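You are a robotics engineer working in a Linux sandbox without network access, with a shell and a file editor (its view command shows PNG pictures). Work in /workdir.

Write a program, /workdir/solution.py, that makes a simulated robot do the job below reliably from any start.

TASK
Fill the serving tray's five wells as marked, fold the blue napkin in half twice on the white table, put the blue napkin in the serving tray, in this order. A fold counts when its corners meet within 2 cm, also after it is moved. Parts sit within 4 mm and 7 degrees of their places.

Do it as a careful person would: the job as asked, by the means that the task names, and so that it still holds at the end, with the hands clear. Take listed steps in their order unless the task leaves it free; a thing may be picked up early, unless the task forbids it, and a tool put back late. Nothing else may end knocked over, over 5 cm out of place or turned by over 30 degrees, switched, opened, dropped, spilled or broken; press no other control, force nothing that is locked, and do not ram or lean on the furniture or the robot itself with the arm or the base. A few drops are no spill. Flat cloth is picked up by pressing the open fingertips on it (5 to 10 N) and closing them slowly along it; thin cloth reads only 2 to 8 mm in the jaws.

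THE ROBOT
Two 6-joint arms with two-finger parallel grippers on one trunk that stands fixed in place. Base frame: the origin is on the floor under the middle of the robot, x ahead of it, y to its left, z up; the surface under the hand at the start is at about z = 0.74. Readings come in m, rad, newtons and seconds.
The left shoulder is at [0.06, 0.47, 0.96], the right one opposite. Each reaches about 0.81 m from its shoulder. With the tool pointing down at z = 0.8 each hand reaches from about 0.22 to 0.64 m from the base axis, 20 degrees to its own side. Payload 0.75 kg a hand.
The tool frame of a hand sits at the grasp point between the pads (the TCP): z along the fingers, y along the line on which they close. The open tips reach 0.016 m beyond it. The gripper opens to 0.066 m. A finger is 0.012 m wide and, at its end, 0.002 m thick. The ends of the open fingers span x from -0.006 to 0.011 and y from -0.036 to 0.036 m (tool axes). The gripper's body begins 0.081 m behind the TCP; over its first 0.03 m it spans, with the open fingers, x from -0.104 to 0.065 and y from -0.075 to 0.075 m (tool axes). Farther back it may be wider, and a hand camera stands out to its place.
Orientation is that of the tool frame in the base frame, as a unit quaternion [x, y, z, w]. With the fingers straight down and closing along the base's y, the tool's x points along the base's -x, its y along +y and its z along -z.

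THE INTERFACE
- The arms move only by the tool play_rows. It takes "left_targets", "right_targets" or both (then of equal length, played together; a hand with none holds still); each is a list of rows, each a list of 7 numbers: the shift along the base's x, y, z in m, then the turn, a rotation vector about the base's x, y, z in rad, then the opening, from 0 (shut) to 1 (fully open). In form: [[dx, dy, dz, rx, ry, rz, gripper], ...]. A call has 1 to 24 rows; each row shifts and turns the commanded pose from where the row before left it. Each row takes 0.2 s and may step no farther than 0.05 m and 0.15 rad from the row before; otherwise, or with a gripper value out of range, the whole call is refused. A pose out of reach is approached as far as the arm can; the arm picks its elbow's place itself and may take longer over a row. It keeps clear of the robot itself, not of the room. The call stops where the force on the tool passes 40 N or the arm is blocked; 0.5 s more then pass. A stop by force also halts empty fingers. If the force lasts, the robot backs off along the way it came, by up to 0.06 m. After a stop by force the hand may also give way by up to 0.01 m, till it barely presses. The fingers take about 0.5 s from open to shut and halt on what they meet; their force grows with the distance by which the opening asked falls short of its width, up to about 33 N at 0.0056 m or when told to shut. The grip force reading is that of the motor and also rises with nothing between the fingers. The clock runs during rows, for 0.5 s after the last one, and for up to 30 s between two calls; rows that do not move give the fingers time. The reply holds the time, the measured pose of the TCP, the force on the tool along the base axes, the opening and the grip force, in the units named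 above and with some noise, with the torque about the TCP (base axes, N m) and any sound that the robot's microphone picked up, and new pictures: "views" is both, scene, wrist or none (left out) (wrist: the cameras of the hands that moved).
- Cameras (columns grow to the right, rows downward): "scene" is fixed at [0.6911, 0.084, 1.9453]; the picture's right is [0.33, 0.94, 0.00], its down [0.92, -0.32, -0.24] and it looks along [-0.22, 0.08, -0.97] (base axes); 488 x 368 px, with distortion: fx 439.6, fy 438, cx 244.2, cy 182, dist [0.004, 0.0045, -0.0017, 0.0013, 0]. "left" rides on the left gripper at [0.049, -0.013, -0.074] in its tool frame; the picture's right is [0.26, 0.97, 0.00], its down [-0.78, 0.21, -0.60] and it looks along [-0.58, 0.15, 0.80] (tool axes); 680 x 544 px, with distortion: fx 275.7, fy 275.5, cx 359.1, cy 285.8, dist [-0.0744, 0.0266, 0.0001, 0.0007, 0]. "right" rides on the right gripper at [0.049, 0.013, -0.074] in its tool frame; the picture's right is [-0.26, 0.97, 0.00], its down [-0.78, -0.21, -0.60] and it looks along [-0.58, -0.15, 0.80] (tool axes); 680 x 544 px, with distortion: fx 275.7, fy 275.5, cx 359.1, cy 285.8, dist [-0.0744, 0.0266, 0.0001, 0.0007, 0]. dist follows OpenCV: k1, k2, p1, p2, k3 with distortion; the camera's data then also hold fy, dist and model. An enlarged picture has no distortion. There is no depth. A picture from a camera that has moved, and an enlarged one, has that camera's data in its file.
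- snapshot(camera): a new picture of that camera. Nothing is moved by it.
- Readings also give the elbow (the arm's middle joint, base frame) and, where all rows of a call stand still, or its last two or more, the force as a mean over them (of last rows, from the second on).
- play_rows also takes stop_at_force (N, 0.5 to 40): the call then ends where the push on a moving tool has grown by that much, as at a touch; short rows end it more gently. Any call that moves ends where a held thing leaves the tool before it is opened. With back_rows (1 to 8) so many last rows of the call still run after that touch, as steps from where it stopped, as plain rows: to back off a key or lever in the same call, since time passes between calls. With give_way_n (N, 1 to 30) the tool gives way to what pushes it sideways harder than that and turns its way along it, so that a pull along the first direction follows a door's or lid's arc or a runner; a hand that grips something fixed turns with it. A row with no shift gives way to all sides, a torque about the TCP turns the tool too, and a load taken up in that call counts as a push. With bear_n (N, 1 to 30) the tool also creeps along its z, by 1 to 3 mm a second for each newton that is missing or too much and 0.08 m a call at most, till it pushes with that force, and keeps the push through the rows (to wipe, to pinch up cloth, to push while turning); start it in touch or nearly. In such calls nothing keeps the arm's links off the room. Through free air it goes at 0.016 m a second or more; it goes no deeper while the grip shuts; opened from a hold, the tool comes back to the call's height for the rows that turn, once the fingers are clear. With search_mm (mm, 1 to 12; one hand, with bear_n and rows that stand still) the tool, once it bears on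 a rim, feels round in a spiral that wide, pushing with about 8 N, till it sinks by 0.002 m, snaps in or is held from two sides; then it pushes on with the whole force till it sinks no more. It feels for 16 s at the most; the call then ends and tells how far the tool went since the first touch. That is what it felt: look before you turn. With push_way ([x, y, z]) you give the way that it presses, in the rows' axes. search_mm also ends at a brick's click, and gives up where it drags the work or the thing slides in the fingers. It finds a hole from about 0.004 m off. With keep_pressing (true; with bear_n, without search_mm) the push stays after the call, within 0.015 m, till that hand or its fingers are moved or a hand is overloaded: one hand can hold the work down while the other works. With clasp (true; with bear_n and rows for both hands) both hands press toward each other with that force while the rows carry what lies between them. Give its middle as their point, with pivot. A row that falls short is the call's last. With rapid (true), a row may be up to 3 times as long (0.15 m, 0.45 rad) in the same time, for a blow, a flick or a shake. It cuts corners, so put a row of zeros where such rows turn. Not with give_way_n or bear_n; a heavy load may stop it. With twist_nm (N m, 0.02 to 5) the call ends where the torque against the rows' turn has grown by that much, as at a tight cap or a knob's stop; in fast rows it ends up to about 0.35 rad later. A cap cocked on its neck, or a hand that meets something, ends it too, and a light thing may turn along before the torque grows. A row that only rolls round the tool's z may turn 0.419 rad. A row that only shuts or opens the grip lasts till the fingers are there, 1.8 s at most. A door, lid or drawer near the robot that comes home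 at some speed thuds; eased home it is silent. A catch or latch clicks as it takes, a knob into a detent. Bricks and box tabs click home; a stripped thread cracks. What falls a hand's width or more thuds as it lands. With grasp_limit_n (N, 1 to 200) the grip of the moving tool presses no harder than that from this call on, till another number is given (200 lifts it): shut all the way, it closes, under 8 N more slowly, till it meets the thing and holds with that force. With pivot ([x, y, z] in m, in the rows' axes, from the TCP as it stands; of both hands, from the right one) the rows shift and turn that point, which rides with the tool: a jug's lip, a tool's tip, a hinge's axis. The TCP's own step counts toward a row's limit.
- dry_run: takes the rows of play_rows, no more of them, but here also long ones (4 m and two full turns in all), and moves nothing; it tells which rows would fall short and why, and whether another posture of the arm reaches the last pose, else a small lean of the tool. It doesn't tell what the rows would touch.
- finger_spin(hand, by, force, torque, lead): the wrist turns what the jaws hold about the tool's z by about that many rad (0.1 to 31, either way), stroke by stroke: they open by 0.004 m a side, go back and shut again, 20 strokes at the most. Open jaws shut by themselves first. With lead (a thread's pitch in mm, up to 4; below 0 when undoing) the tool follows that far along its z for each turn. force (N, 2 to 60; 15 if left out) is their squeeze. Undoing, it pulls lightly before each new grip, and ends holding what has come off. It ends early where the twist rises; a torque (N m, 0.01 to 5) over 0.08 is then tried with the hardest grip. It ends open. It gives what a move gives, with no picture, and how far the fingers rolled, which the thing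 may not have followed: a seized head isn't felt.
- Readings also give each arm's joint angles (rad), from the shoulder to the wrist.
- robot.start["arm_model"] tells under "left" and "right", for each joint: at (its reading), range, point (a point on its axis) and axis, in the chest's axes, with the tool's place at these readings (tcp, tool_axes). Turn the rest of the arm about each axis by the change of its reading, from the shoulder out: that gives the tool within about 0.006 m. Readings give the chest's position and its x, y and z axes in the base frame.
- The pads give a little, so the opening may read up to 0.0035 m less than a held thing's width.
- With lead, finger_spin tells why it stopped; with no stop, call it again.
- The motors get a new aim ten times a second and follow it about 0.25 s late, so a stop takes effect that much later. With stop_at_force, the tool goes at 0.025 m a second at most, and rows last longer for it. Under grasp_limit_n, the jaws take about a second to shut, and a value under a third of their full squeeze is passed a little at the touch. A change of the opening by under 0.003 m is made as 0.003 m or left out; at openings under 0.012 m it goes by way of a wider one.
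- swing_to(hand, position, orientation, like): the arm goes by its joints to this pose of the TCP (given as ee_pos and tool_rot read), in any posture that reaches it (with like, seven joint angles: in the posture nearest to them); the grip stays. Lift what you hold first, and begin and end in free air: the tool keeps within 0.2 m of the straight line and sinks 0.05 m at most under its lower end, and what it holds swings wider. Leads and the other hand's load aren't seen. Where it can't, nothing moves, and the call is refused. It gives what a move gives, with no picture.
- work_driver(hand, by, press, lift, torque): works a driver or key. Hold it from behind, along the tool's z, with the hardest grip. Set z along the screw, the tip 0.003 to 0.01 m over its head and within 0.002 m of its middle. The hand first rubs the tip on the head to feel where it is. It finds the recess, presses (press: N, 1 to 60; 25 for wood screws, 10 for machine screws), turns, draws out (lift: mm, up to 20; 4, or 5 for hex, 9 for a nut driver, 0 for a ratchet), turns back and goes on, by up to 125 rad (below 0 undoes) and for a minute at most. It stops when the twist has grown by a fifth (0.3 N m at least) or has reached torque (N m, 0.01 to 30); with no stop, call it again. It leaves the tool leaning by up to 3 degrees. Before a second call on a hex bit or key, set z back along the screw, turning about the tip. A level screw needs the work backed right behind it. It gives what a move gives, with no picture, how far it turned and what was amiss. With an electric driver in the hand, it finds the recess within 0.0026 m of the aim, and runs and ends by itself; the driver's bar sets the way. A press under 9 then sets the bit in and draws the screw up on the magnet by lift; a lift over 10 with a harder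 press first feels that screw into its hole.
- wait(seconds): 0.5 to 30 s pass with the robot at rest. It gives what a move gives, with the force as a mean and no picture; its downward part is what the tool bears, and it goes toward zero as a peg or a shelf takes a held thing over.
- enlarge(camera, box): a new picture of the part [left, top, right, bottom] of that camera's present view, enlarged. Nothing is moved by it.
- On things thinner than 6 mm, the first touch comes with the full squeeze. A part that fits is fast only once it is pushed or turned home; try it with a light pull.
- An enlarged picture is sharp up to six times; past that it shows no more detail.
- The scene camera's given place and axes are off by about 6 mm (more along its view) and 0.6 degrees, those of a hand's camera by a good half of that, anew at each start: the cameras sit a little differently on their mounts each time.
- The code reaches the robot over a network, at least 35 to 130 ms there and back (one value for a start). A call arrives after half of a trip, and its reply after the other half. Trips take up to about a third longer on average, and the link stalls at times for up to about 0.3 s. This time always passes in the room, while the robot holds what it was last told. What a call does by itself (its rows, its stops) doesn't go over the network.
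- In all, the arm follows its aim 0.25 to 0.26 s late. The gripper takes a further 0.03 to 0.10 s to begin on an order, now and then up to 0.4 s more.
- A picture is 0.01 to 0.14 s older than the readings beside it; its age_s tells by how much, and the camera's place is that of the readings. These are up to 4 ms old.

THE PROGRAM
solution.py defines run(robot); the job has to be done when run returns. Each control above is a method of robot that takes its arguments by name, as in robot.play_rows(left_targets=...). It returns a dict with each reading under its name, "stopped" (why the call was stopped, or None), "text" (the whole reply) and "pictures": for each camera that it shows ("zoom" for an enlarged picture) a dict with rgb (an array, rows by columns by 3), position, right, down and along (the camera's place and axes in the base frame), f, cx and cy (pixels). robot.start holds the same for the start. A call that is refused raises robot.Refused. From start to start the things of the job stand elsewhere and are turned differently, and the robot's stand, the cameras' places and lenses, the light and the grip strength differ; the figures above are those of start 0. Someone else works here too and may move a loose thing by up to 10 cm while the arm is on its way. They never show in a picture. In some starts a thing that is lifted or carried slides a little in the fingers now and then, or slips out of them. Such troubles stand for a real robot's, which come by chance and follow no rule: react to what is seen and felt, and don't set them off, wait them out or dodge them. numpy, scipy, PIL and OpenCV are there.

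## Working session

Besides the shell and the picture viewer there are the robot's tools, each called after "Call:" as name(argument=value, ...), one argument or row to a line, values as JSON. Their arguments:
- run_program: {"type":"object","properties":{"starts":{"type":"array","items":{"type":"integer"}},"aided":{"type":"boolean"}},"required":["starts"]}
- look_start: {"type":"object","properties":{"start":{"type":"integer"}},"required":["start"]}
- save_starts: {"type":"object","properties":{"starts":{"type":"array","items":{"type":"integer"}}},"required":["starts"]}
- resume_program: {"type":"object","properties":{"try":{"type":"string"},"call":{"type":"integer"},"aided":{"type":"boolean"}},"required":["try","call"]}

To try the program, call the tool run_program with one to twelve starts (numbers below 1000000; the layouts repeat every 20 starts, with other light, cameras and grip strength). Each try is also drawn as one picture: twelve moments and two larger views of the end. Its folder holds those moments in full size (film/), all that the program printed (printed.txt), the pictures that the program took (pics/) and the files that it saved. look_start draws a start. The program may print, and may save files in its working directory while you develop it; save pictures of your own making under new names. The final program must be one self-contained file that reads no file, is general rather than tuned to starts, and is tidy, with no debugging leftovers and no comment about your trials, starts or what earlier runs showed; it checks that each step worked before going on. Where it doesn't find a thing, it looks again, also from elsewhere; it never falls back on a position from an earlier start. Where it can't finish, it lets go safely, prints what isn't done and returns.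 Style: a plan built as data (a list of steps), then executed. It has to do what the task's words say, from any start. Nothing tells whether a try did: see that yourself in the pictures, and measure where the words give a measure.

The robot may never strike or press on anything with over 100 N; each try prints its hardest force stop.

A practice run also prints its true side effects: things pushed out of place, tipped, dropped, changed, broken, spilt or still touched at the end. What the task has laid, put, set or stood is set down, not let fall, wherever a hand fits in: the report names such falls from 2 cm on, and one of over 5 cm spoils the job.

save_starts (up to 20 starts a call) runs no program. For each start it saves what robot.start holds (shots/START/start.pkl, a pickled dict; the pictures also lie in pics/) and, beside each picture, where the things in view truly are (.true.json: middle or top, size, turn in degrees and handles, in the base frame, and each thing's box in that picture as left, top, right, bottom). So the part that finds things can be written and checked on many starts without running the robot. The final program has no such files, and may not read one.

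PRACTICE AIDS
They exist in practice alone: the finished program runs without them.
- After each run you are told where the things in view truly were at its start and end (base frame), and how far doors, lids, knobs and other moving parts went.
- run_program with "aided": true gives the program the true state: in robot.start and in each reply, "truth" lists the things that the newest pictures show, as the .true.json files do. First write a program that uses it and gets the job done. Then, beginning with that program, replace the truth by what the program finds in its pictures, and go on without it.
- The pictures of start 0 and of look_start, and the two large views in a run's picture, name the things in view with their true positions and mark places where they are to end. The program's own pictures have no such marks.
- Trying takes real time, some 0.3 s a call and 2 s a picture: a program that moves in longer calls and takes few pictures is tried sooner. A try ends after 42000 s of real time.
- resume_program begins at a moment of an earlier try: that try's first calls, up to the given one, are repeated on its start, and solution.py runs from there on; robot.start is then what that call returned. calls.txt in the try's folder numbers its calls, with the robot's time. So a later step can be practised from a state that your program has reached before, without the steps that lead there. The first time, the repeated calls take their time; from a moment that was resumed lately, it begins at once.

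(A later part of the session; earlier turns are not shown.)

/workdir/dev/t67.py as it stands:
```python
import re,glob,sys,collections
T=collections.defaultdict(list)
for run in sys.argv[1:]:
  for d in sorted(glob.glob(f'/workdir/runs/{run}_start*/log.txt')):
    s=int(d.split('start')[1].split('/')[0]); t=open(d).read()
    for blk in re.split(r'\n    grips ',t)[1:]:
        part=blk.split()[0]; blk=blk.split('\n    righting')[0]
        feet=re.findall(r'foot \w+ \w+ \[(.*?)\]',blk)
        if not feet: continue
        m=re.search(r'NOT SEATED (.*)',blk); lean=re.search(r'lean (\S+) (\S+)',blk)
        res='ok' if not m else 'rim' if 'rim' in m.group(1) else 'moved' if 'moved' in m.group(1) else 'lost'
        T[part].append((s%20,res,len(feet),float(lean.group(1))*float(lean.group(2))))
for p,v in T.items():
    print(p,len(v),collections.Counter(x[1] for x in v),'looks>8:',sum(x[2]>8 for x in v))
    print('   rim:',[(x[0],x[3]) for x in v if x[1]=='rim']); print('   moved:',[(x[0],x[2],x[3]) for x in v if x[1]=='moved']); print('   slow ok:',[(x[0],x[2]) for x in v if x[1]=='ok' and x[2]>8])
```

```bash
cd /workdir && cat src/e_fill.py
```

```text
# ---------------------------------------------------------------- filling the wells

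DOWN = [0, 0, -1]
YAWS = np.radians(np.arange(0, 360, 12))
PAD = np.array([0.0025, 0.0, 0.0])
CRUISE_Z = TABLE_Z + 0.138
PARKS = {"left": ([0.24, 0.56, 1.0], [0.12, 0.70, 1.0]), "right": ([0.24, -0.50, 1.0], [0.12, -0.66, 1.0])}
FURNITURE = np.array([[[-0.3, -0.7, 0.0], [0.19, 0.7, 0.84]], [[0.0, -1.0, 0.0], [1.2, 1.0, TABLE_Z]]])
HAND_BOXES = np.array([[[-0.026, -0.076, -0.098], [0.026, 0.076, -0.068]], [[-0.106, -0.023, -0.135], [-0.03, 0.023, -0.092]],
                       [[0.02, -0.03, -0.088], [0.066, 0.03, -0.062]], [[-0.03, -0.03, -0.23], [0.03, 0.03, -0.098]]])
HAND_POINTS = np.concatenate([grid(*np.linspace(low, high, 5).T) for low, high in HAND_BOXES])


class Cramped(Trouble):
    """There is no room for the hand at a part."""


def finger_points(opening):
    """Points on the fingers and in the space that they close on, in the tool's frame."""
    return np.array([(x, share * (opening / 2 + 0.003 + 0.34 * back), TIP[2] - back) for back in np.arange(0, 0.085, 0.007)
                     for x in np.linspace(-0.002 - 0.35 * back, 0.009 + 0.2 * back, 3) for share in np.linspace(-1, 1, 5)])


def hand_points(opening):
    """Points on the hand, in the tool's frame."""
    return np.r_[HAND_POINTS, finger_points(opening)]


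def cruising(arm, tool):
    """This pose, raised if need be till the hand clears all that stands on the table."""
    return arm.leaning(raised(tool, max(0.0, CRUISE_Z - tool[2, 3])), spare=0.008)


def parked(arm, place):
    return pose(PARKS[arm.name][place], pointing_down(-0.3 * arm.hand))


def park(body, arms, place=0):
    """Takes the hands out of the scene camera's way."""
    body.travel({arm: [cruising(arm, arm.tool), parked(arm, place)] for arm in arms})


def unwind(body, arm):
    """If the forearm is rolled far round, raises the hand with its wrist as it is and swings it to its parking place."""
    if abs(arm.angles[3]) > 1.4:
        angles, tip = arm.angles_for(arm.aim), apply(arm.aim, TIP)
        body.play({arm: arm.wrist_way(angles, angles[3:], np.linspace(tip, [*tip[:2], CRUISE_Z + 0.04], 6))})
        body.swing(arm, arm.reading_for(parked(arm, 0), 1), 1)


def stand_down(body):
    """Sets down what the hands hold, lets go, and takes them away."""
    holders = {arm: 0.0 for arm in body.arms.values() if arm.opening == 0 and arm.width > THINNEST_HOLD}
    for _ in range(3 if holders else 0):
        body.grip(holders, rows=24, bear_n=2, push_way=DOWN)
    for arm in holders:
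        body.grip({arm: min(FULL_OPENING, arm.width + 0.02)}, rows=4)
        body.move({arm: raised(arm.tool, 0.1)}, step=0.02)


class Tray:
    """Where the tray stands and where the top of each part is; the parts' frames are kept in the tray's frame."""

    def __init__(self):
        self.frame, self.tops, self.seated, self.mistakes = np.eye(4), {}, set(), []

    def top(self, part):
        return self.frame @ self.tops[part]

    def seat(self, part):
        """Where the part's top is when it stands in its well."""
        return self.frame @ pose([part.well_x, WELL_Y, WELL_FLOOR + part.height])

    def is_seated(self, view, part):
        top, match = refine_top(view, part, self.seat(part), np.eye(6)[:2], 0.006)
        note("seated?", part.name, round(match, 2), 1e3 * gap(self.seat(part), top)[:2])
        least = FAINT_MATCH if part in self.seated else FAIR_MATCH
        return match > least and np.linalg.norm(gap(self.seat(part), top)[:2]) < 0.004

    def put(self, part, top):
        self.tops[part] = inverse(self.frame) @ top

    def survey(self, body):
        """Finds the tray and its parts from above, with the arms parked elsewhere if something is missing."""
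        for place in range(2):
            park(body, body.arms.values(), place)
            rough = spot_tray(body.scene_view())
            view = body.scene_view(apply(rough, np.c_[CORNER_SIGNS * (TRAY_HALF + 0.04), np.zeros(4)]))
            found = fit_tray(view, rough)
            if found is None:
                continue
            self.frame, shift = found
            body.scene_shift += shift
            view.camera[:3, 3] += shift
            tops = {part: self.seat(part) for part in PARTS if self.is_seated(view, part)}
            self.seated = set(tops)
            for part in PARTS:
                top = None if part in tops else spot_part(view, part, self.frame, tops, self.mistakes)
                if top is not None:
                    tops[part] = top
            self.tops = {part: inverse(self.frame) @ top for part, top in tops.items()}
            if len(tops) == len(PARTS):
                break
        if not self.tops:
            raise Trouble("the tray and its parts are not in sight")
        return view

    def look(self, body, arm, loose=0.001):
        """The hand camera's picture, placed by the tray's edges in it; None if they are not where they should be."""
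        view = body.hand_view(arm)
        for part in self.tops:
            ends = [apply(self.top(part), part.radius * ring(12) - UP * depth) for depth in (0, part.height)]
            cv2.fillConvexPoly(view.hidden, cv2.convexHull(view.project(np.concatenate(ends)).astype(np.int32)), 1)
        for slide in (loose, 0.004):
            moved = arm.take_bearings(view, lambda eye: tray_edges(apply(inverse(self.frame), eye)).moved(self.frame), slide)
            if moved is not None:
                self.frame = moved @ self.frame
                return body.hand_view(arm)
        return None

    def clearance(self, points, apart=None):
        """How near these points come to the tray and the parts other than apart."""
        local = apply(inverse(self.frame), points)
        distances = [box_distance(local, TRAY_BOXES)]
        for part, top in self.tops.items():
            if part != apart:
                x, y, z = apply(inverse(top), local).T
                beyond = np.c_[np.hypot(x, y) - part.radius, z, -z - part.height]
                distances.append(np.linalg.norm(np.maximum(beyond, 0), axis=1).min())
        return min(distances)


def get_bearings(body, tray):
    """Finds the tray and the parts, learns how the left hand truly lies, and tells the two shakers apart."""
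    arm, views = body.left, [tray.survey(body)]
    for turned, aside in ((-0.7, 0.03), (0.7, -0.03), (0.0, 0.06), (-1.4, -0.06)):
        middle = tray.frame[:3, 3] + UP * 0.165
        yaw = arm.bearing(middle) + turned
        over = arm.leaning(pose(middle + aside * np.cross(UP, level(arm.bearing(middle))), pointing_down(yaw)), spare=0.03)
        body.travel({arm: over}, {arm: FULL_OPENING}, views="wrist")
        views += filter(None, [tray.look(body, arm)])
        if len(views) > 2:
            break
    if len(views) < 2:
        raise Trouble("the left hand's camera does not find the tray")
    loose = [part for part in (PEPPER, SALT) if part in tray.tops and part not in tray.seated]
    lights = sorted((side_light(views, part, tray.top(part)), index) for index, part in enumerate(loose))
    note("shakers", lights)
    if len(loose) == 2:
        tray.tops[PEPPER], tray.tops[SALT] = [tray.tops[loose[index]] for _, index in lights]
    elif loose and not tray.seated & {PEPPER, SALT}:
        tray.tops[SALT if lights[0][0] > 0.24 else PEPPER] = tray.tops.pop(loose[0])


def holding(part, top, axes):
    """The tool's pose when it holds the part whose top is there."""
    return pose(top[:3, 3] - UP * part.depth - axes[:3, :3] @ PAD, axes)


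def wide_opening(part):
    return min(FULL_OPENING, 2 * part.radius + 0.022)


def unease(arm, tray, part, tool, opening):
    """What speaks against this pose of the hand at the part: little room and a stretched arm; infinite if it can't be."""
    if arm.span(tool) > LONGEST_SPAN - 0.012:
        return np.inf
    fingers = np.maximum(apply(tool, finger_points(opening)), [-np.inf, -np.inf, TABLE_Z + FLOOR_TOP + 0.014])
    points = np.r_[apply(tool, HAND_POINTS), fingers]
    room = min(tray.clearance(points, part), box_distance(points, FURNITURE))
    if room < 0.002 or not arm.reaches(tool):
        return np.inf
    return 0.008 / min(room, 0.014) + 12 * max(0.0, arm.span(tool) - 0.54)


def repeats(tool, tried):
    """How many of the tried poses are like this one."""
    return sum(np.linalg.norm(gap(tool, other)) < 0.3 for other in tried)


def choose_grips(arm, tray, part, tried):
    """The tool's axes for taking the part and for seating it: equally leant, in reach, clear, and with a good view.

    Those like the tried ones are shunned.
    """
    landmarks = apply(tray.frame, tray_edges(UP).points)

    def options(top, lean, opening):
        for yaw in YAWS:
            tool = holding(part, top, pointing_down(yaw, lean))
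            cost = unease(arm, tray, part, tool, opening)
            if cost < np.inf:
                x, y, z = apply(inverse(tool @ arm.mount), landmarks).T
                in_view = (abs(x) < 1.1 * z) & (abs(y + 0.6 * z) < 0.4 * z)
                yield cost + 20 / (in_view.sum() + 8) + 0.4 * repeats(tool, tried), arm.angles_for(tool)[5], tool

    choices = []
    for lean in np.radians([0, 8, -8, 16, -16, 22, -22, 28, -28, 33, -33, 38, -38, 43, -43]):
        if choices and min(choice[0] for choice in choices) < 1.4 + 1.5 * abs(lean):
            break
        if part.holes and lean < -0.3:
            continue
        places = list(options(tray.seat(part), lean, 2 * part.radius + 0.008))
        for cost, roll, pick in options(tray.top(part), lean, wide_opening(part)) if places else ():
            choices += [(cost + more + 1.5 * abs(lean) + 0.2 * abs(end - roll) + 0.05 * abs(roll - arm.angles[5]), pick, place)
                        for more, end, place in places if abs(end - roll) < 2.2]
    if not choices:
        raise Cramped(f"there is no room to hold the {part.name}")
    cost, pick, place = min(choices, key=lambda choice: choice[0])
    note("grips", part.name, round(cost, 2), "lean", np.degrees(np.arccos(min(1, -pick[2, 2]))).round(), np.sign(pick[2, 0]), np.degrees([arm.angles_for(t)[5] for t in (pick, place)]), "room", round(1e3 * tray.clearance(apply(pick, hand_points(wide_opening(part))), part)), round(1e3 * tray.clearance(apply(place, hand_points(2 * part.radius + 0.008)), part)))
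    return pick, place


def take_part(body, tray, part, axes):
    """Grips the part where it stands; returns the frame of its top in the tool's frame, or None if that failed."""
    arm = body.left

    def over(height):
        return raised(holding(part, tray.top(part), axes), height + part.depth + TIP[2])

    def sight(*searches):
        view, top = tray.look(body, arm) or body.hand_view(arm), tray.top(part)
        for match, reach in searches if shows_top(view, part, top) else ():
            top, score = refine_top(view, part, top, np.eye(6)[:2], reach, match)
            note("sighted", part.name, round(score, 2), 1e3 * gap(tray.top(part), top)[:2], 1e3 * gap(holding(part, top, axes), arm.tool)[:3])
            if score < LEAST_MATCH:
                tray.mistakes.append(tray.tops[part])
                return False
        tray.put(part, top)
        return True

    body.travel({arm: [cruising(arm, arm.tool), cruising(arm, over(0.02)), over(0.02)]}, {arm: wide_opening(part)}, views="wrist")
    if not sight((top_match, 0.015)):
        return None
    if np.linalg.norm(gap(arm.tool, over(0.02))[:2]) > 0.006:
        body.travel({arm: over(0.016)})
    body.ease(arm, PAD, apply(over(0.005), PAD), 0.012, views="wrist")
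    if not sight((top_match, 0.005), (close_match, 0.003)):
        return None
    goal = apply(tray.top(part), -UP * part.depth)
    if not body.ease(arm, PAD, goal, 0.012) and apply(arm.tool, PAD)[2] < goal[2] + 0.005:
        body.grip({arm: 0.0}, rows=3, views="wrist")
        if abs(arm.width - 2 * part.radius + 0.001) < 0.005 and sight((close_match, 0.005)):
            held = inverse(arm.tool) @ tray.top(part); note("off centre", part.name, shows_top(body.hand_view(arm), part, tray.top(part)), 1e3 * apply(held, -UP * part.depth))
            return held if shows_top(body.hand_view(arm), part, tray.top(part)) else pose(-Y * apply(held, -UP * part.depth)) @ held
        body.grip({arm: wide_opening(part)})
    body.move({arm: raised(arm.tool, 0.04)}, step=0.02)
    return None


def carry_way(arm, tray, part, held, goal):
    """The lowest way to the goal on which the hand and the part in it clear the other things."""
    foot = apply(held, np.concatenate([part.radius * ring(12) - UP * share * part.height for share in (0, 0.5, 1)]))
    points = np.r_[hand_points(arm.width), foot]
    for height in np.arange(goal[2, 3], goal[2, 3] + 0.09, 0.008):
        ends = [raised(tool, max(0.0, height - tool[2, 3])) for tool in (arm.tool, goal)]
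        if min(tray.clearance(apply(tool, points), part) for tool in arm.way_between(*ends, 0.01)[:-1] or ends) > 0.012:
            break
    return [*ends, goal]


def find_in_hand(view, part, top, across):
    """The frame of the held part's top, expected at top, with across the line on which the fingers close.

    None if the part has tilted or slid too far to be seated.
    """
    keep("hand", view, part, top, across)
    if not shows_top(view, part, top):
        return top
    ways = np.array([[*np.cross(across, UP), 0, 0, 0], [*UP, 0, 0, 0], [0, 0, 0, *(25 * across)]])
    slid, best = refine_top(view, part, top, ways if part.wall else np.eye(6)[:2], 0.008, close_match)
    same, step = close_match(view, part, top, np.zeros((1, 6)), 0.0008)[0], gap(top, slid)
    note("in hand", round(same, 2), round(best, 2), 1e3 * step)
    if same > max(LEAST_MATCH, best - 0.15):
        return top
    slight = np.linalg.norm(step[3:]) < 0.06 if part.wall else np.linalg.norm(step[:2]) < 0.003
    return slid if slight and best > LEAST_MATCH else None


def seat_part(body, tray, part, held, axes):
    """Lowers the held part into its well and lets go; False, with the hand raised, if it slides or does not go in."""
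    arm, depth = body.left, BLOCK_TOP - WELL_FLOOR

    def over_well():
        top = pose(tray.seat(part)[:3, 3] + UP * (depth + 0.018), axes[:3, :3] @ held[:3, :3])
        return nudged(top, np.r_[0, 0, 0, np.cross(top[:3, 2], UP)]) @ inverse(held)

    def rim():
        return apply(tray.frame, [part.well_x, WELL_Y, BLOCK_TOP])

    def foot():
        """The place of the part's foot from the middle of the well's rim, by a look at both."""
        nonlocal held
        tray.put(part, arm.tool @ held)
        view = tray.look(body, arm) if arm.width > part.radius else None
        top = view and find_in_hand(view, part, arm.tool @ held, arm.tool[:3, 1])
        if top is None:
            raise Trouble(f"the {part.name} or the tray has moved")
        held = inverse(arm.tool) @ top
        note("foot", part.name, 1e3 * (apply(top, -UP * part.height) - rim()))
        return apply(top, -UP * part.height) - rim()

    def lower(height, joints=LIFT + WRIST):
        body.ease(arm, apply(held, -UP * part.height), rim() + UP * height, 0.004, joints, views="wrist")
        return foot()

    def miss():
        """By how much the foot would miss the well's middle if the shoulder alone lowered it."""
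        return 0.25 * np.linalg.norm(arm.easing(apply(held, -UP * part.height), rim())[WRIST] * [np.sin(arm.angles[4]), 1])

    def enters():
        height = lower(0.006)[2]
        for _ in range(5):
            note("miss", round(1e3 * miss(), 1))
            if miss() < 0.0006 and height < 0.009:
                break
            height = (lower(0.0, WRIST) if 0.001 < height < 0.009 else lower(0.005))[2]
        if lower(-0.005, LIFT)[2] > -0.0025:
            return False
        for _ in range(2):
            body.ease(arm, apply(held, -UP * part.height), rim() + UP * (0.001 - depth), 0.004)
            reached = apply(arm.tool @ held, -UP * part.height) - rim(); note("reached", 1e3 * reached)
            if reached[2] < -0.0085:
                return np.linalg.norm(reached[:2]) < 0.003
        return False

    try:
        body.travel({arm: carry_way(arm, tray, part, held, over_well())}, step=0.03, views="wrist")
        if np.linalg.norm(foot()[:2]) > 0.006:
            body.travel({arm: over_well()})
        lower(0.011)
        if not any(enters() for _ in range(3)):
            raise Trouble(f"the {part.name} is caught on the rim")
    except Trouble as trouble:
        print(f"Trying again: {trouble}.")
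        note("NOT SEATED", trouble)
        body.move({arm: raised(arm.tool, 0.03)}, step=0.015)
        return False
    body.grip({arm: 2 * part.radius + 0.008}, rows=2)
    body.travel({arm: raised(arm.aim_tool, 0.045)}, step=0.015, views="wrist")
    tray.put(part, tray.seat(part))
    return True


def free_spots(tray, part):
    """The few places on the bay's floor that are farthest from the rim and from the other parts."""
    spots = apply(tray.frame, BAY_MIDDLE + grid(np.linspace(-0.09, 0.09, 5), np.linspace(-0.06, 0.06, 4), [0]))
    others = [tray.top(other)[:3, 3] for other in tray.tops if other != part]
    rooms = np.linalg.norm((spots[:, None] - np.reshape(others, (-1, 3)))[..., :2], axis=2).min(1, initial=0.1)
    return spots[rooms > min(0.08, 0.8 * rooms.max())]


def choose_place(arm, tray, part, start, held, goals):
    """Of the goals (costs and frames for the held part's top), the easiest from start: its cost and the tool's pose."""
    angles, best = arm.angles_for(start), (np.inf, None)
    tools = [(cost + 2 * np.linalg.norm(gap(start, top @ inverse(held)) * np.repeat([1, 0.1], 3)), top @ inverse(held))
             for cost, top in goals]
    for cost, tool in sorted(tools, key=lambda each: each[0]):
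        if cost < best[0]:
            cost += unease(arm, tray, part, tool, FULL_OPENING)
        if cost < best[0]:
            best = min(best, (cost + 0.15 * np.linalg.norm(arm.angles_for(tool) - angles), tool), key=lambda each: each[0])
    return best


def set_down(body, tray, part, held, place):
    """Lowers the held part at the tool's pose place till it touches, lets go and backs off."""
    arm = body.left
    with suppress(Trouble):
        body.travel({arm: carry_way(arm, tray, part, held, raised(place, 0.04))}, step=0.03, views="wrist")
        tray.put(part, arm.tool @ held)
        tray.look(body, arm)
        body.travel({arm: raised(place, 0.012)}, step=0.015)
    if arm.width > part.radius:
        body.grip({arm: 0.0}, rows=8 if arm.tool[2, 3] < place[2, 3] + 0.02 else 24, bear_n=2, push_way=DOWN)
    body.grip({arm: min(FULL_OPENING, arm.width + 0.022)}, rows=4)
    body.move({arm: arm.leaning(raised(arm.tool @ pose(-0.035 * UP), 0.02))}, step=0.015, views="wrist")
    unwind(body, arm)


def put_back(body, tray, part, held):
    """Stands the held part on a free spot in the bay, where it rights itself if it has tilted in the fingers."""
    arm = body.left
    if tray.look(body, arm) is None:
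        tray.survey(body)
    goals = [(0.0, standing(part, spot, yaw)) for spot in free_spots(tray, part) for yaw in YAWS]
    place = choose_place(arm, tray, part, arm.tool, held, goals)[1]
    if place is None:
        raise Trouble(f"there is no room to put the {part.name} down")
    set_down(body, tray, part, held, place)


def side_grips(arm, tray, part, top, leans, rolls=(0,), by_ends=False, tried=()):
    """Ways to grip the lying part, easiest first: each a cost, the tool's pose, the held frame and the width to grip."""
    yaw, grips = heading(top[:3, 2]), []
    width, depth = (part.height, part.height / 2) if by_ends else (2 * part.radius, 0.3 * part.height)
    opening, ground = min(FULL_OPENING, width + 0.018), axis_points(part, top)[2, 2] - part.foot
    for lean, roll, side in grid(np.radians(leans), np.radians(rolls), [-1, 1]):
        axes = pointing_down(yaw + (side + 1 + by_ends) * np.pi / 2, side * lean)
        rolled = top @ pose(axes=turn(UP * roll))
        tool = rolled @ inverse(top) @ pose(apply(top, -depth * UP) - axes @ (TIP - 0.01 * UP), axes)
        tool = raised(tool, max(0.0, ground + 0.001 - apply(tool, finger_points(opening))[:, 2].min()))
        cost = unease(arm, tray, part, tool, opening) + 2 * abs(roll) + 0.5 * by_ends + 1.5 * repeats(tool, tried)
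        grips += [(cost, tool, inverse(tool) @ rolled, width)] * bool(cost < np.inf)
    return sorted(grips, key=lambda grip: grip[0])


def choose_righting(arm, tray, part, tried):
    """A grip on the lying part and the tool's pose that stands it up, or else lays it where there is room for that."""
    top, spots, slant = tray.top(part), free_spots(tray, part), 0.35 * np.arctan2(2 * part.foot, part.height)

    def ranked(grips, goals):
        options = [(choose_place(arm, tray, part, pick, held, goals), cost, pick, held, width) for cost, pick, held, width in grips]
        return [(cost + more, pick, held, width, place) for (more, place), cost, pick, held, width in options if more < np.inf]

    leans = np.array([26, 32, 38]) - 0.7 * np.degrees(np.arcsin(top[2, 2]))
    options = ranked(side_grips(arm, tray, part, top, leans, (0, -12, 12), tried=tried)[:6],
                     [(0.0, standing(part, spot, yaw, slant)) for spot in spots for yaw in YAWS])
    if not any(option[0] < 3.5 for option in options):
        leans = (0, -15, 15, -30, 30)
        grips = side_grips(arm, tray, part, top, leans, (0, -12, 12, -20, 20), tried=tried)[:2]
        grips += side_grips(arm, tray, part, top, leans, by_ends=True, tried=tried)[:2 * (part.height < 0.056)]
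        frames = [lying(part, spot, arm.bearing(spot) + np.pi + turned) for spot in spots for turned in (0, -0.7, 0.7, -1.3, 1.3)]
        options += ranked(grips, [(1.5 + grip[0], frame) for frame in frames for grip in side_grips(arm, tray, part, frame, (32,))[:1]])
    if not options:
        raise Cramped(f"the {part.name} has fallen over where the hand cannot take it")
    note("righting", [round(each[0], 2) for each in options])
    return min(options, key=lambda option: option[0])[1:]


def stand_up(body, tray, part, tried):
    """Takes the part that has fallen over and stands it in the bay, if need be by way of a better place to lie."""
    arm = body.left
    for _ in range(3):
        pick, held, width, place = choose_righting(arm, tray, part, tried)
        note("pick lean", np.degrees(np.arccos(-pick[2, 2])).round(), ints(pick[:3, 3]), np.degrees(arm.angles_for(pick)[3:]).round(), "place lean", np.degrees(np.arccos(-place[2, 2])).round(), ints(place[:3, 3]), np.degrees(arm.angles_for(place)[3:]).round(), "width", width, "RELAY" * int(lies(place @ held)))
        opening, in_part = min(FULL_OPENING, width + 0.018), inverse(tray.top(part)) @ pick
        way = [cruising(arm, arm.tool), cruising(arm, pick), raised(pick, 0.025 + 2 * part.radius)]
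        body.travel({arm: way}, {arm: opening}, views="wrist")
        view = tray.look(body, arm) or body.hand_view(arm)
        top, match = refine_lying(view, part, tray.top(part), tray.frame, 0.01)
        step = gap(tray.top(part), top); note("lying sighted", round(match, 2), 1e3 * step); keep("lying", view, part, tray.top(part))
        if match < FAIR_MATCH:
            tray.mistakes.append(tray.tops[part])
            return
        tray.put(part, top)
        pick = top @ in_part
        if np.linalg.norm(step[3:]) < 0.2 and unease(arm, tray, part, pick, opening) < np.inf:
            break
    else:
        return
    tried.append(pick)
    body.travel({arm: raised(pick, 2 * part.radius)})
    if not body.move({arm: pick}, step=0.01, rest=1) and arm.tool[2, 3] < pick[2, 3] + 0.005:
        note("at pick", ints(gap(pick, arm.tool)[:3]))
        body.grip({arm: 0.0}, rows=3, views="wrist")
        if abs(arm.width - width + 0.001) < 0.006:
            return set_down(body, tray, part, held, place)
        body.grip({arm: opening})
    body.move({arm: raised(arm.tool, 0.06)}, step=0.02)
    unwind(body, arm)


def rake(body, tray, part):
    """Presses the fingertips astride the lying part and draws it away from the tray's edges, into the open."""
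    arm, top, opening = body.left, tray.top(part), max(0.014, 1.1 * part.radius)
    middle = axis_points(part, top)[1]
    inward = unit((apply(tray.frame, BAY_MIDDLE) - middle) * [1, 1, 0])
    shift = inward * (0.055 if ground_height(apply(inverse(tray.frame), axis_points(part, top)))[2] else -0.03)
    tools = [arm.leaning(tip_at(middle + UP * (part.radius + 0.012), pointing_down(heading(way * top[:3, 2]))), spare=0.02)
             for way in (1, -1)]
    tool = min(tools, key=lambda tool: unease(arm, tray, part, tool, opening) + 0.1 * abs(arm.angles_for(tool)[5]))
    body.travel({arm: [cruising(arm, arm.tool), cruising(arm, tool), raised(tool, 0.03)]}, {arm: opening}, views="wrist")
    tray.look(body, arm)
    body.travel({arm: tool})
    body.grip({arm: opening}, rows=14, bear_n=4, push_way=DOWN, views="wrist"); note("rake", ints(apply(arm.tool, TIP) - middle), ints(shift))
    body.play({arm: straight(arm.aim, pose(shift) @ arm.aim, 0.005)}, bear_n=4, push_way=DOWN, views="wrist")
    body.move({arm: raised(arm.tool, 0.06)}, step=0.02)


def move_to_well(body, tray, part, tried):
    """One go at taking the standing part to its well; if it does not go in, it is stood in the bay again."""
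    arm = body.left
    pick, place = choose_grips(arm, tray, part, tried)
    tried += [pick, place]
    held = take_part(body, tray, part, pick)
    if held is None:
        return
    if seat_part(body, tray, part, held, place):
        tray.seated.add(part)
        if not tray.is_seated(tray.look(body, arm) or body.hand_view(arm), part):
            tray.seated.remove(part)
    elif arm.width > part.radius:
        put_back(body, tray, part, held)


def make_room(body, tray, part, waiting):
    """Seats the nearest other part that is not waiting for this one; with none left, draws this one into the open."""
    others = set(tray.tops) - tray.seated - {part, *waiting}
    if others:
        nearest = min(others, key=lambda other: np.linalg.norm(gap(tray.top(part), tray.top(other))[:2]))
        with suppress(Cramped):
            fill_well(body, tray, nearest, (part, *waiting))
    elif lies(tray.top(part)):
        rake(body, tray, part)
    else:
        raise Cramped(f"there is no room to hold the {part.name}")


def fill_well(body, tray, part, waiting=()):
    """Brings the part into its well; if it is not where it was seen, slides or is lost, it is sought and taken again."""
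    tried = []
    for attempt in range(12):
        if attempt:
            get_bearings(body, tray)
        try:
            if part in tray.tops and lies(tray.top(part)):
                print(f"The {part.name} has fallen over.")
                stand_up(body, tray, part, tried)
            elif part in tray.tops and part not in tray.seated:
                move_to_well(body, tray, part, tried)
        except Cramped:
            make_room(body, tray, part, waiting)
        except Trouble as trouble:
            print(f"Trying again: {trouble}.")
            note("NOT SEATED", trouble)
            stand_down(body)
            unwind(body, body.left)
        if part in tray.seated:
            return
    raise Trouble(f"the {part.name} is not in its well")
```

```bash
cd /workdir && diff <(sed -n '/^def seat_part/,/^def free_spots/p' dev/src_052/e_fill.py) <(sed -n '/^def seat_part/,/^def free_spots/p' src/e_fill.py); sed -n '/def easing/,/^    def [a-z_]*(self.*):$/p' src/b_arm.py | head -30; sed -n '/def ease(/,/^$/p' src/b_arm.py; for r in 047 046 045; do python3 dev/t67.py $r 2>&1 | grep -E 'Counter|rim:'; done
```

```text
24,25c24,25
<     def lower(height):
<         body.ease(arm, apply(held, -UP * part.height), rim() + UP * height, 0.004, views="wrist")
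---
>     def lower(height, joints=LIFT + WRIST):
>         body.ease(arm, apply(held, -UP * part.height), rim() + UP * height, 0.004, joints, views="wrist")
27a28,31
>     def miss():
>         """By how much the foot would miss the well's middle if the shoulder alone lowered it."""
>         return 0.25 * np.linalg.norm(arm.easing(apply(held, -UP * part.height), rim())[WRIST] * [np.sin(arm.angles[4]), 1])
> 
29,30c33,36
<         for height in (0.006, 0.004, 0.003, 0.002):
<             if np.linalg.norm(lower(height)[:2]) < 0.0008:
---
>         height = lower(0.006)[2]
>         for _ in range(5):
>             note("miss", round(1e3 * miss(), 1))
>             if miss() < 0.0006 and height < 0.009:
32c38,39
<         if lower(-0.005)[2] > -0.0025:
---
>             height = (lower(0.0, WRIST) if 0.001 < height < 0.009 else lower(0.005))[2]
>         if lower(-0.005, LIFT)[2] > -0.0025:
34,36c41,46
<         body.ease(arm, apply(held, -UP * part.height), rim() + UP * (0.001 - depth), 0.004)
<         reached = apply(arm.tool @ held, -UP * part.height) - rim(); note("reached", 1e3 * reached)
<         return reached[2] < -0.0085 and np.linalg.norm(reached[:2]) < 0.003
---
>         for _ in range(2):
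>             body.ease(arm, apply(held, -UP * part.height), rim() + UP * (0.001 - depth), 0.004)
>             reached = apply(arm.tool @ held, -UP * part.height) - rim(); note("reached", 1e3 * reached)
>             if reached[2] < -0.0085:
>                 return np.linalg.norm(reached[:2]) < 0.003
>         return False
    def easing(self, point, target):
        """The turns of the shoulder's lift and of the wrist that bring a point of the tool's frame to a target near by."""
        angles = self.angles_for(self.aim)
        eased = angles.copy()
        self.bring(eased, LIFT + WRIST, point, apply(self.aim, point) + target - apply(self.aim_tool, point))
        return eased - angles

    def wrist_way(self, angles, wrist_angles, tips):
    def ease(self, arm, point, target, step=0.006, joints=LIFT + WRIST, **options):
        """Brings a point of the tool's frame to a target near by, or does only the share of some joints in that.
```

```bash
cd /workdir && grep -nE 'grips pepper|foot pepper|miss|reached|NOT SEATED|off centre pepper' runs/053_start70/log.txt | sed -n 1,90p | cut -c1-140 | awk '/grips pepper/{p=1} p' | head -70
```

```text
187:    grips pepper shaker 5.41 lean 38.0 -1.0 [-76.7  -3.3] room 26 6
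198:    off centre pepper shaker False [-1.  -0.6 -2.4]
201:    foot pepper shaker [-0.7  1.2 14.1]
204:    foot pepper shaker [-1.9  0.8  8.1]
207:    foot pepper shaker [-0.  -1.4  5.6]
208:    miss 2.5
211:    foot pepper shaker [3.1 0.1 5.6]
212:    miss 2.3
215:    foot pepper shaker [-0.3 -0.   4.2]
216:    miss 2.1
219:    foot pepper shaker [2.2 0.1 5.5]
220:    miss 1.1
223:    foot pepper shaker [2.  1.  5.2]
224:    miss 1.1
227:    foot pepper shaker [1.9 0.8 5. ]
230:    foot pepper shaker [-0.2 -0.5 -0.9]
233:    foot pepper shaker [-1.8  0.6  2.4]
234:    miss 3.8
237:    foot pepper shaker [-0.5  0.1  4.3]
238:    miss 2.4
241:    foot pepper shaker [5.1 0.1 9. ]
242:    miss 3.9
245:    foot pepper shaker [2.  0.4 7.3]
246:    miss 0.3
249:    foot pepper shaker [-1.1  1.3 -1.8]
252:    foot pepper shaker [-2.3 -0.1 -0.7]
253:    miss 3.1
256:    foot pepper shaker [-0.4  0.1  1.1]
257:    miss 1.1
260:    foot pepper shaker [ 0.2 -0.1  1.8]
261:    miss 0.4
264:    foot pepper shaker [ 0.4 -1.1 -1.9]
265:    NOT SEATED the pepper shaker is caught on the rim
288:    grips pepper shaker 5.61 lean 38.0 -1.0 [-93.6  -3.5] room 14 6
299:    off centre pepper shaker False [ 3.1 -0.4  1.5]
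302:    foot pepper shaker [ 4.8  2.  19. ]
305:    foot pepper shaker [ 0.7  1.6 12.3]
308:    foot pepper shaker [-1.6 -0.6  3.3]
309:    miss 3.7
312:    foot pepper shaker [0.9 1.  4.4]
313:    miss 1.0
316:    foot pepper shaker [1.  0.3 4.2]
317:    miss 0.3
320:    foot pepper shaker [ 0.3 -0.6 -1.1]
323:    foot pepper shaker [-1.3  1.4 -0.1]
324:    miss 2.3
327:    foot pepper shaker [-1.2 -0.5  1.9]
328:    miss 2.6
331:    foot pepper shaker [3.  0.4 6.4]
332:    miss 1.8
335:    foot pepper shaker [2.5 0.4 6.4]
336:    miss 1.0
339:    foot pepper shaker [-2.1 -0.5  3.5]
340:    miss 4.5
343:    foot pepper shaker [2.  0.8 6.3]
346:    foot pepper shaker [ 0.3  0.4 -3.8]
348:    reached [  0.3   0.7 -13.3]
380:    miss 4.6
385:    miss 1.2
390:    miss 1.0
395:    miss 1.1
400:    miss 0.7
410:    reached [  0.3   0.2 -13. ]
```

```bash
cd /workdir && cat dev/t67.py; for r in $(ls runs | cut -d_ -f1 | sort -u); do n=$(cat runs/${r}_start*/log.txt 2>/dev/null | grep -c ' grips '); m=$(cat runs/${r}_start*/log.txt 2>/dev/null | grep -c 'caught on the rim'); v=$(cat runs/${r}_start*/log.txt 2>/dev/null | grep -c 'has moved'); [ $n -gt 0 ] && echo "$r grips $n rim $m moved $v"; done; sed -n '/def ease(/,/^    def /p' src/b_arm.py
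```

```text
import re,glob,sys,collections
T=collections.defaultdict(list)
for run in sys.argv[1:]:
  for d in sorted(glob.glob(f'/workdir/runs/{run}_start*/log.txt')):
    s=int(d.split('start')[1].split('/')[0]); t=open(d).read()
    for blk in re.split(r'\n    grips ',t)[1:]:
        part=blk.split()[0]; blk=blk.split('\n    righting')[0]
        feet=re.findall(r'foot \w+ \w+ \[(.*?)\]',blk)
        if not feet: continue
        m=re.search(r'NOT SEATED (.*)',blk); lean=re.search(r'lean (\S+) (\S+)',blk)
        res='ok' if not m else 'rim' if 'rim' in m.group(1) else 'moved' if 'moved' in m.group(1) else 'lost'
        T[part].append((s%20,res,len(feet),float(lean.group(1))*float(lean.group(2))))
for p,v in T.items():
    print(p,len(v),collections.Counter(x[1] for x in v),'looks>8:',sum(x[2]>8 for x in v))
    print('   rim:',[(x[0],x[3]) for x in v if x[1]=='rim']); print('   moved:',[(x[0],x[2],x[3]) for x in v if x[1]=='moved']); print('   slow ok:',[(x[0],x[2]) for x in v if x[1]=='ok' and x[2]>8])
027 grips 42 rim 0 moved 0
028 grips 82 rim 3 moved 21
033 grips 96 rim 17 moved 7
036 grips 86 rim 0 moved 9
039 grips 92 rim 3 moved 19
043 grips 79 rim 3 moved 8
049 grips 49 rim 2 moved 1
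050 grips 90 rim 9 moved 4
051 grips 84 rim 4 moved 4
052 grips 84 rim 9 moved 5
053 grips 72 rim 8 moved 3
    def ease(self, arm, point, target, step=0.006, joints=LIFT + WRIST, **options):
        """Brings a point of the tool's frame to a target near by, or does only the share of some joints in that.

        The tool tilts a little, but no stiff joint has to turn back against its friction.
        """
        angles, change = arm.angles_for(arm.aim), arm.easing(point, target) * np.isin(range(6), joints)
        shares = np.linspace(0, 1, int(np.linalg.norm(target - apply(arm.tool, point)) / step) + 2)[1:]
        way = [arm.kinematics(angles + share * change)[0] for share in shares]
        stopped = self.play({arm: way + way[-1:]}, **options)
        arm.correct()
        return stopped

    def hand_view(self, arm):
```

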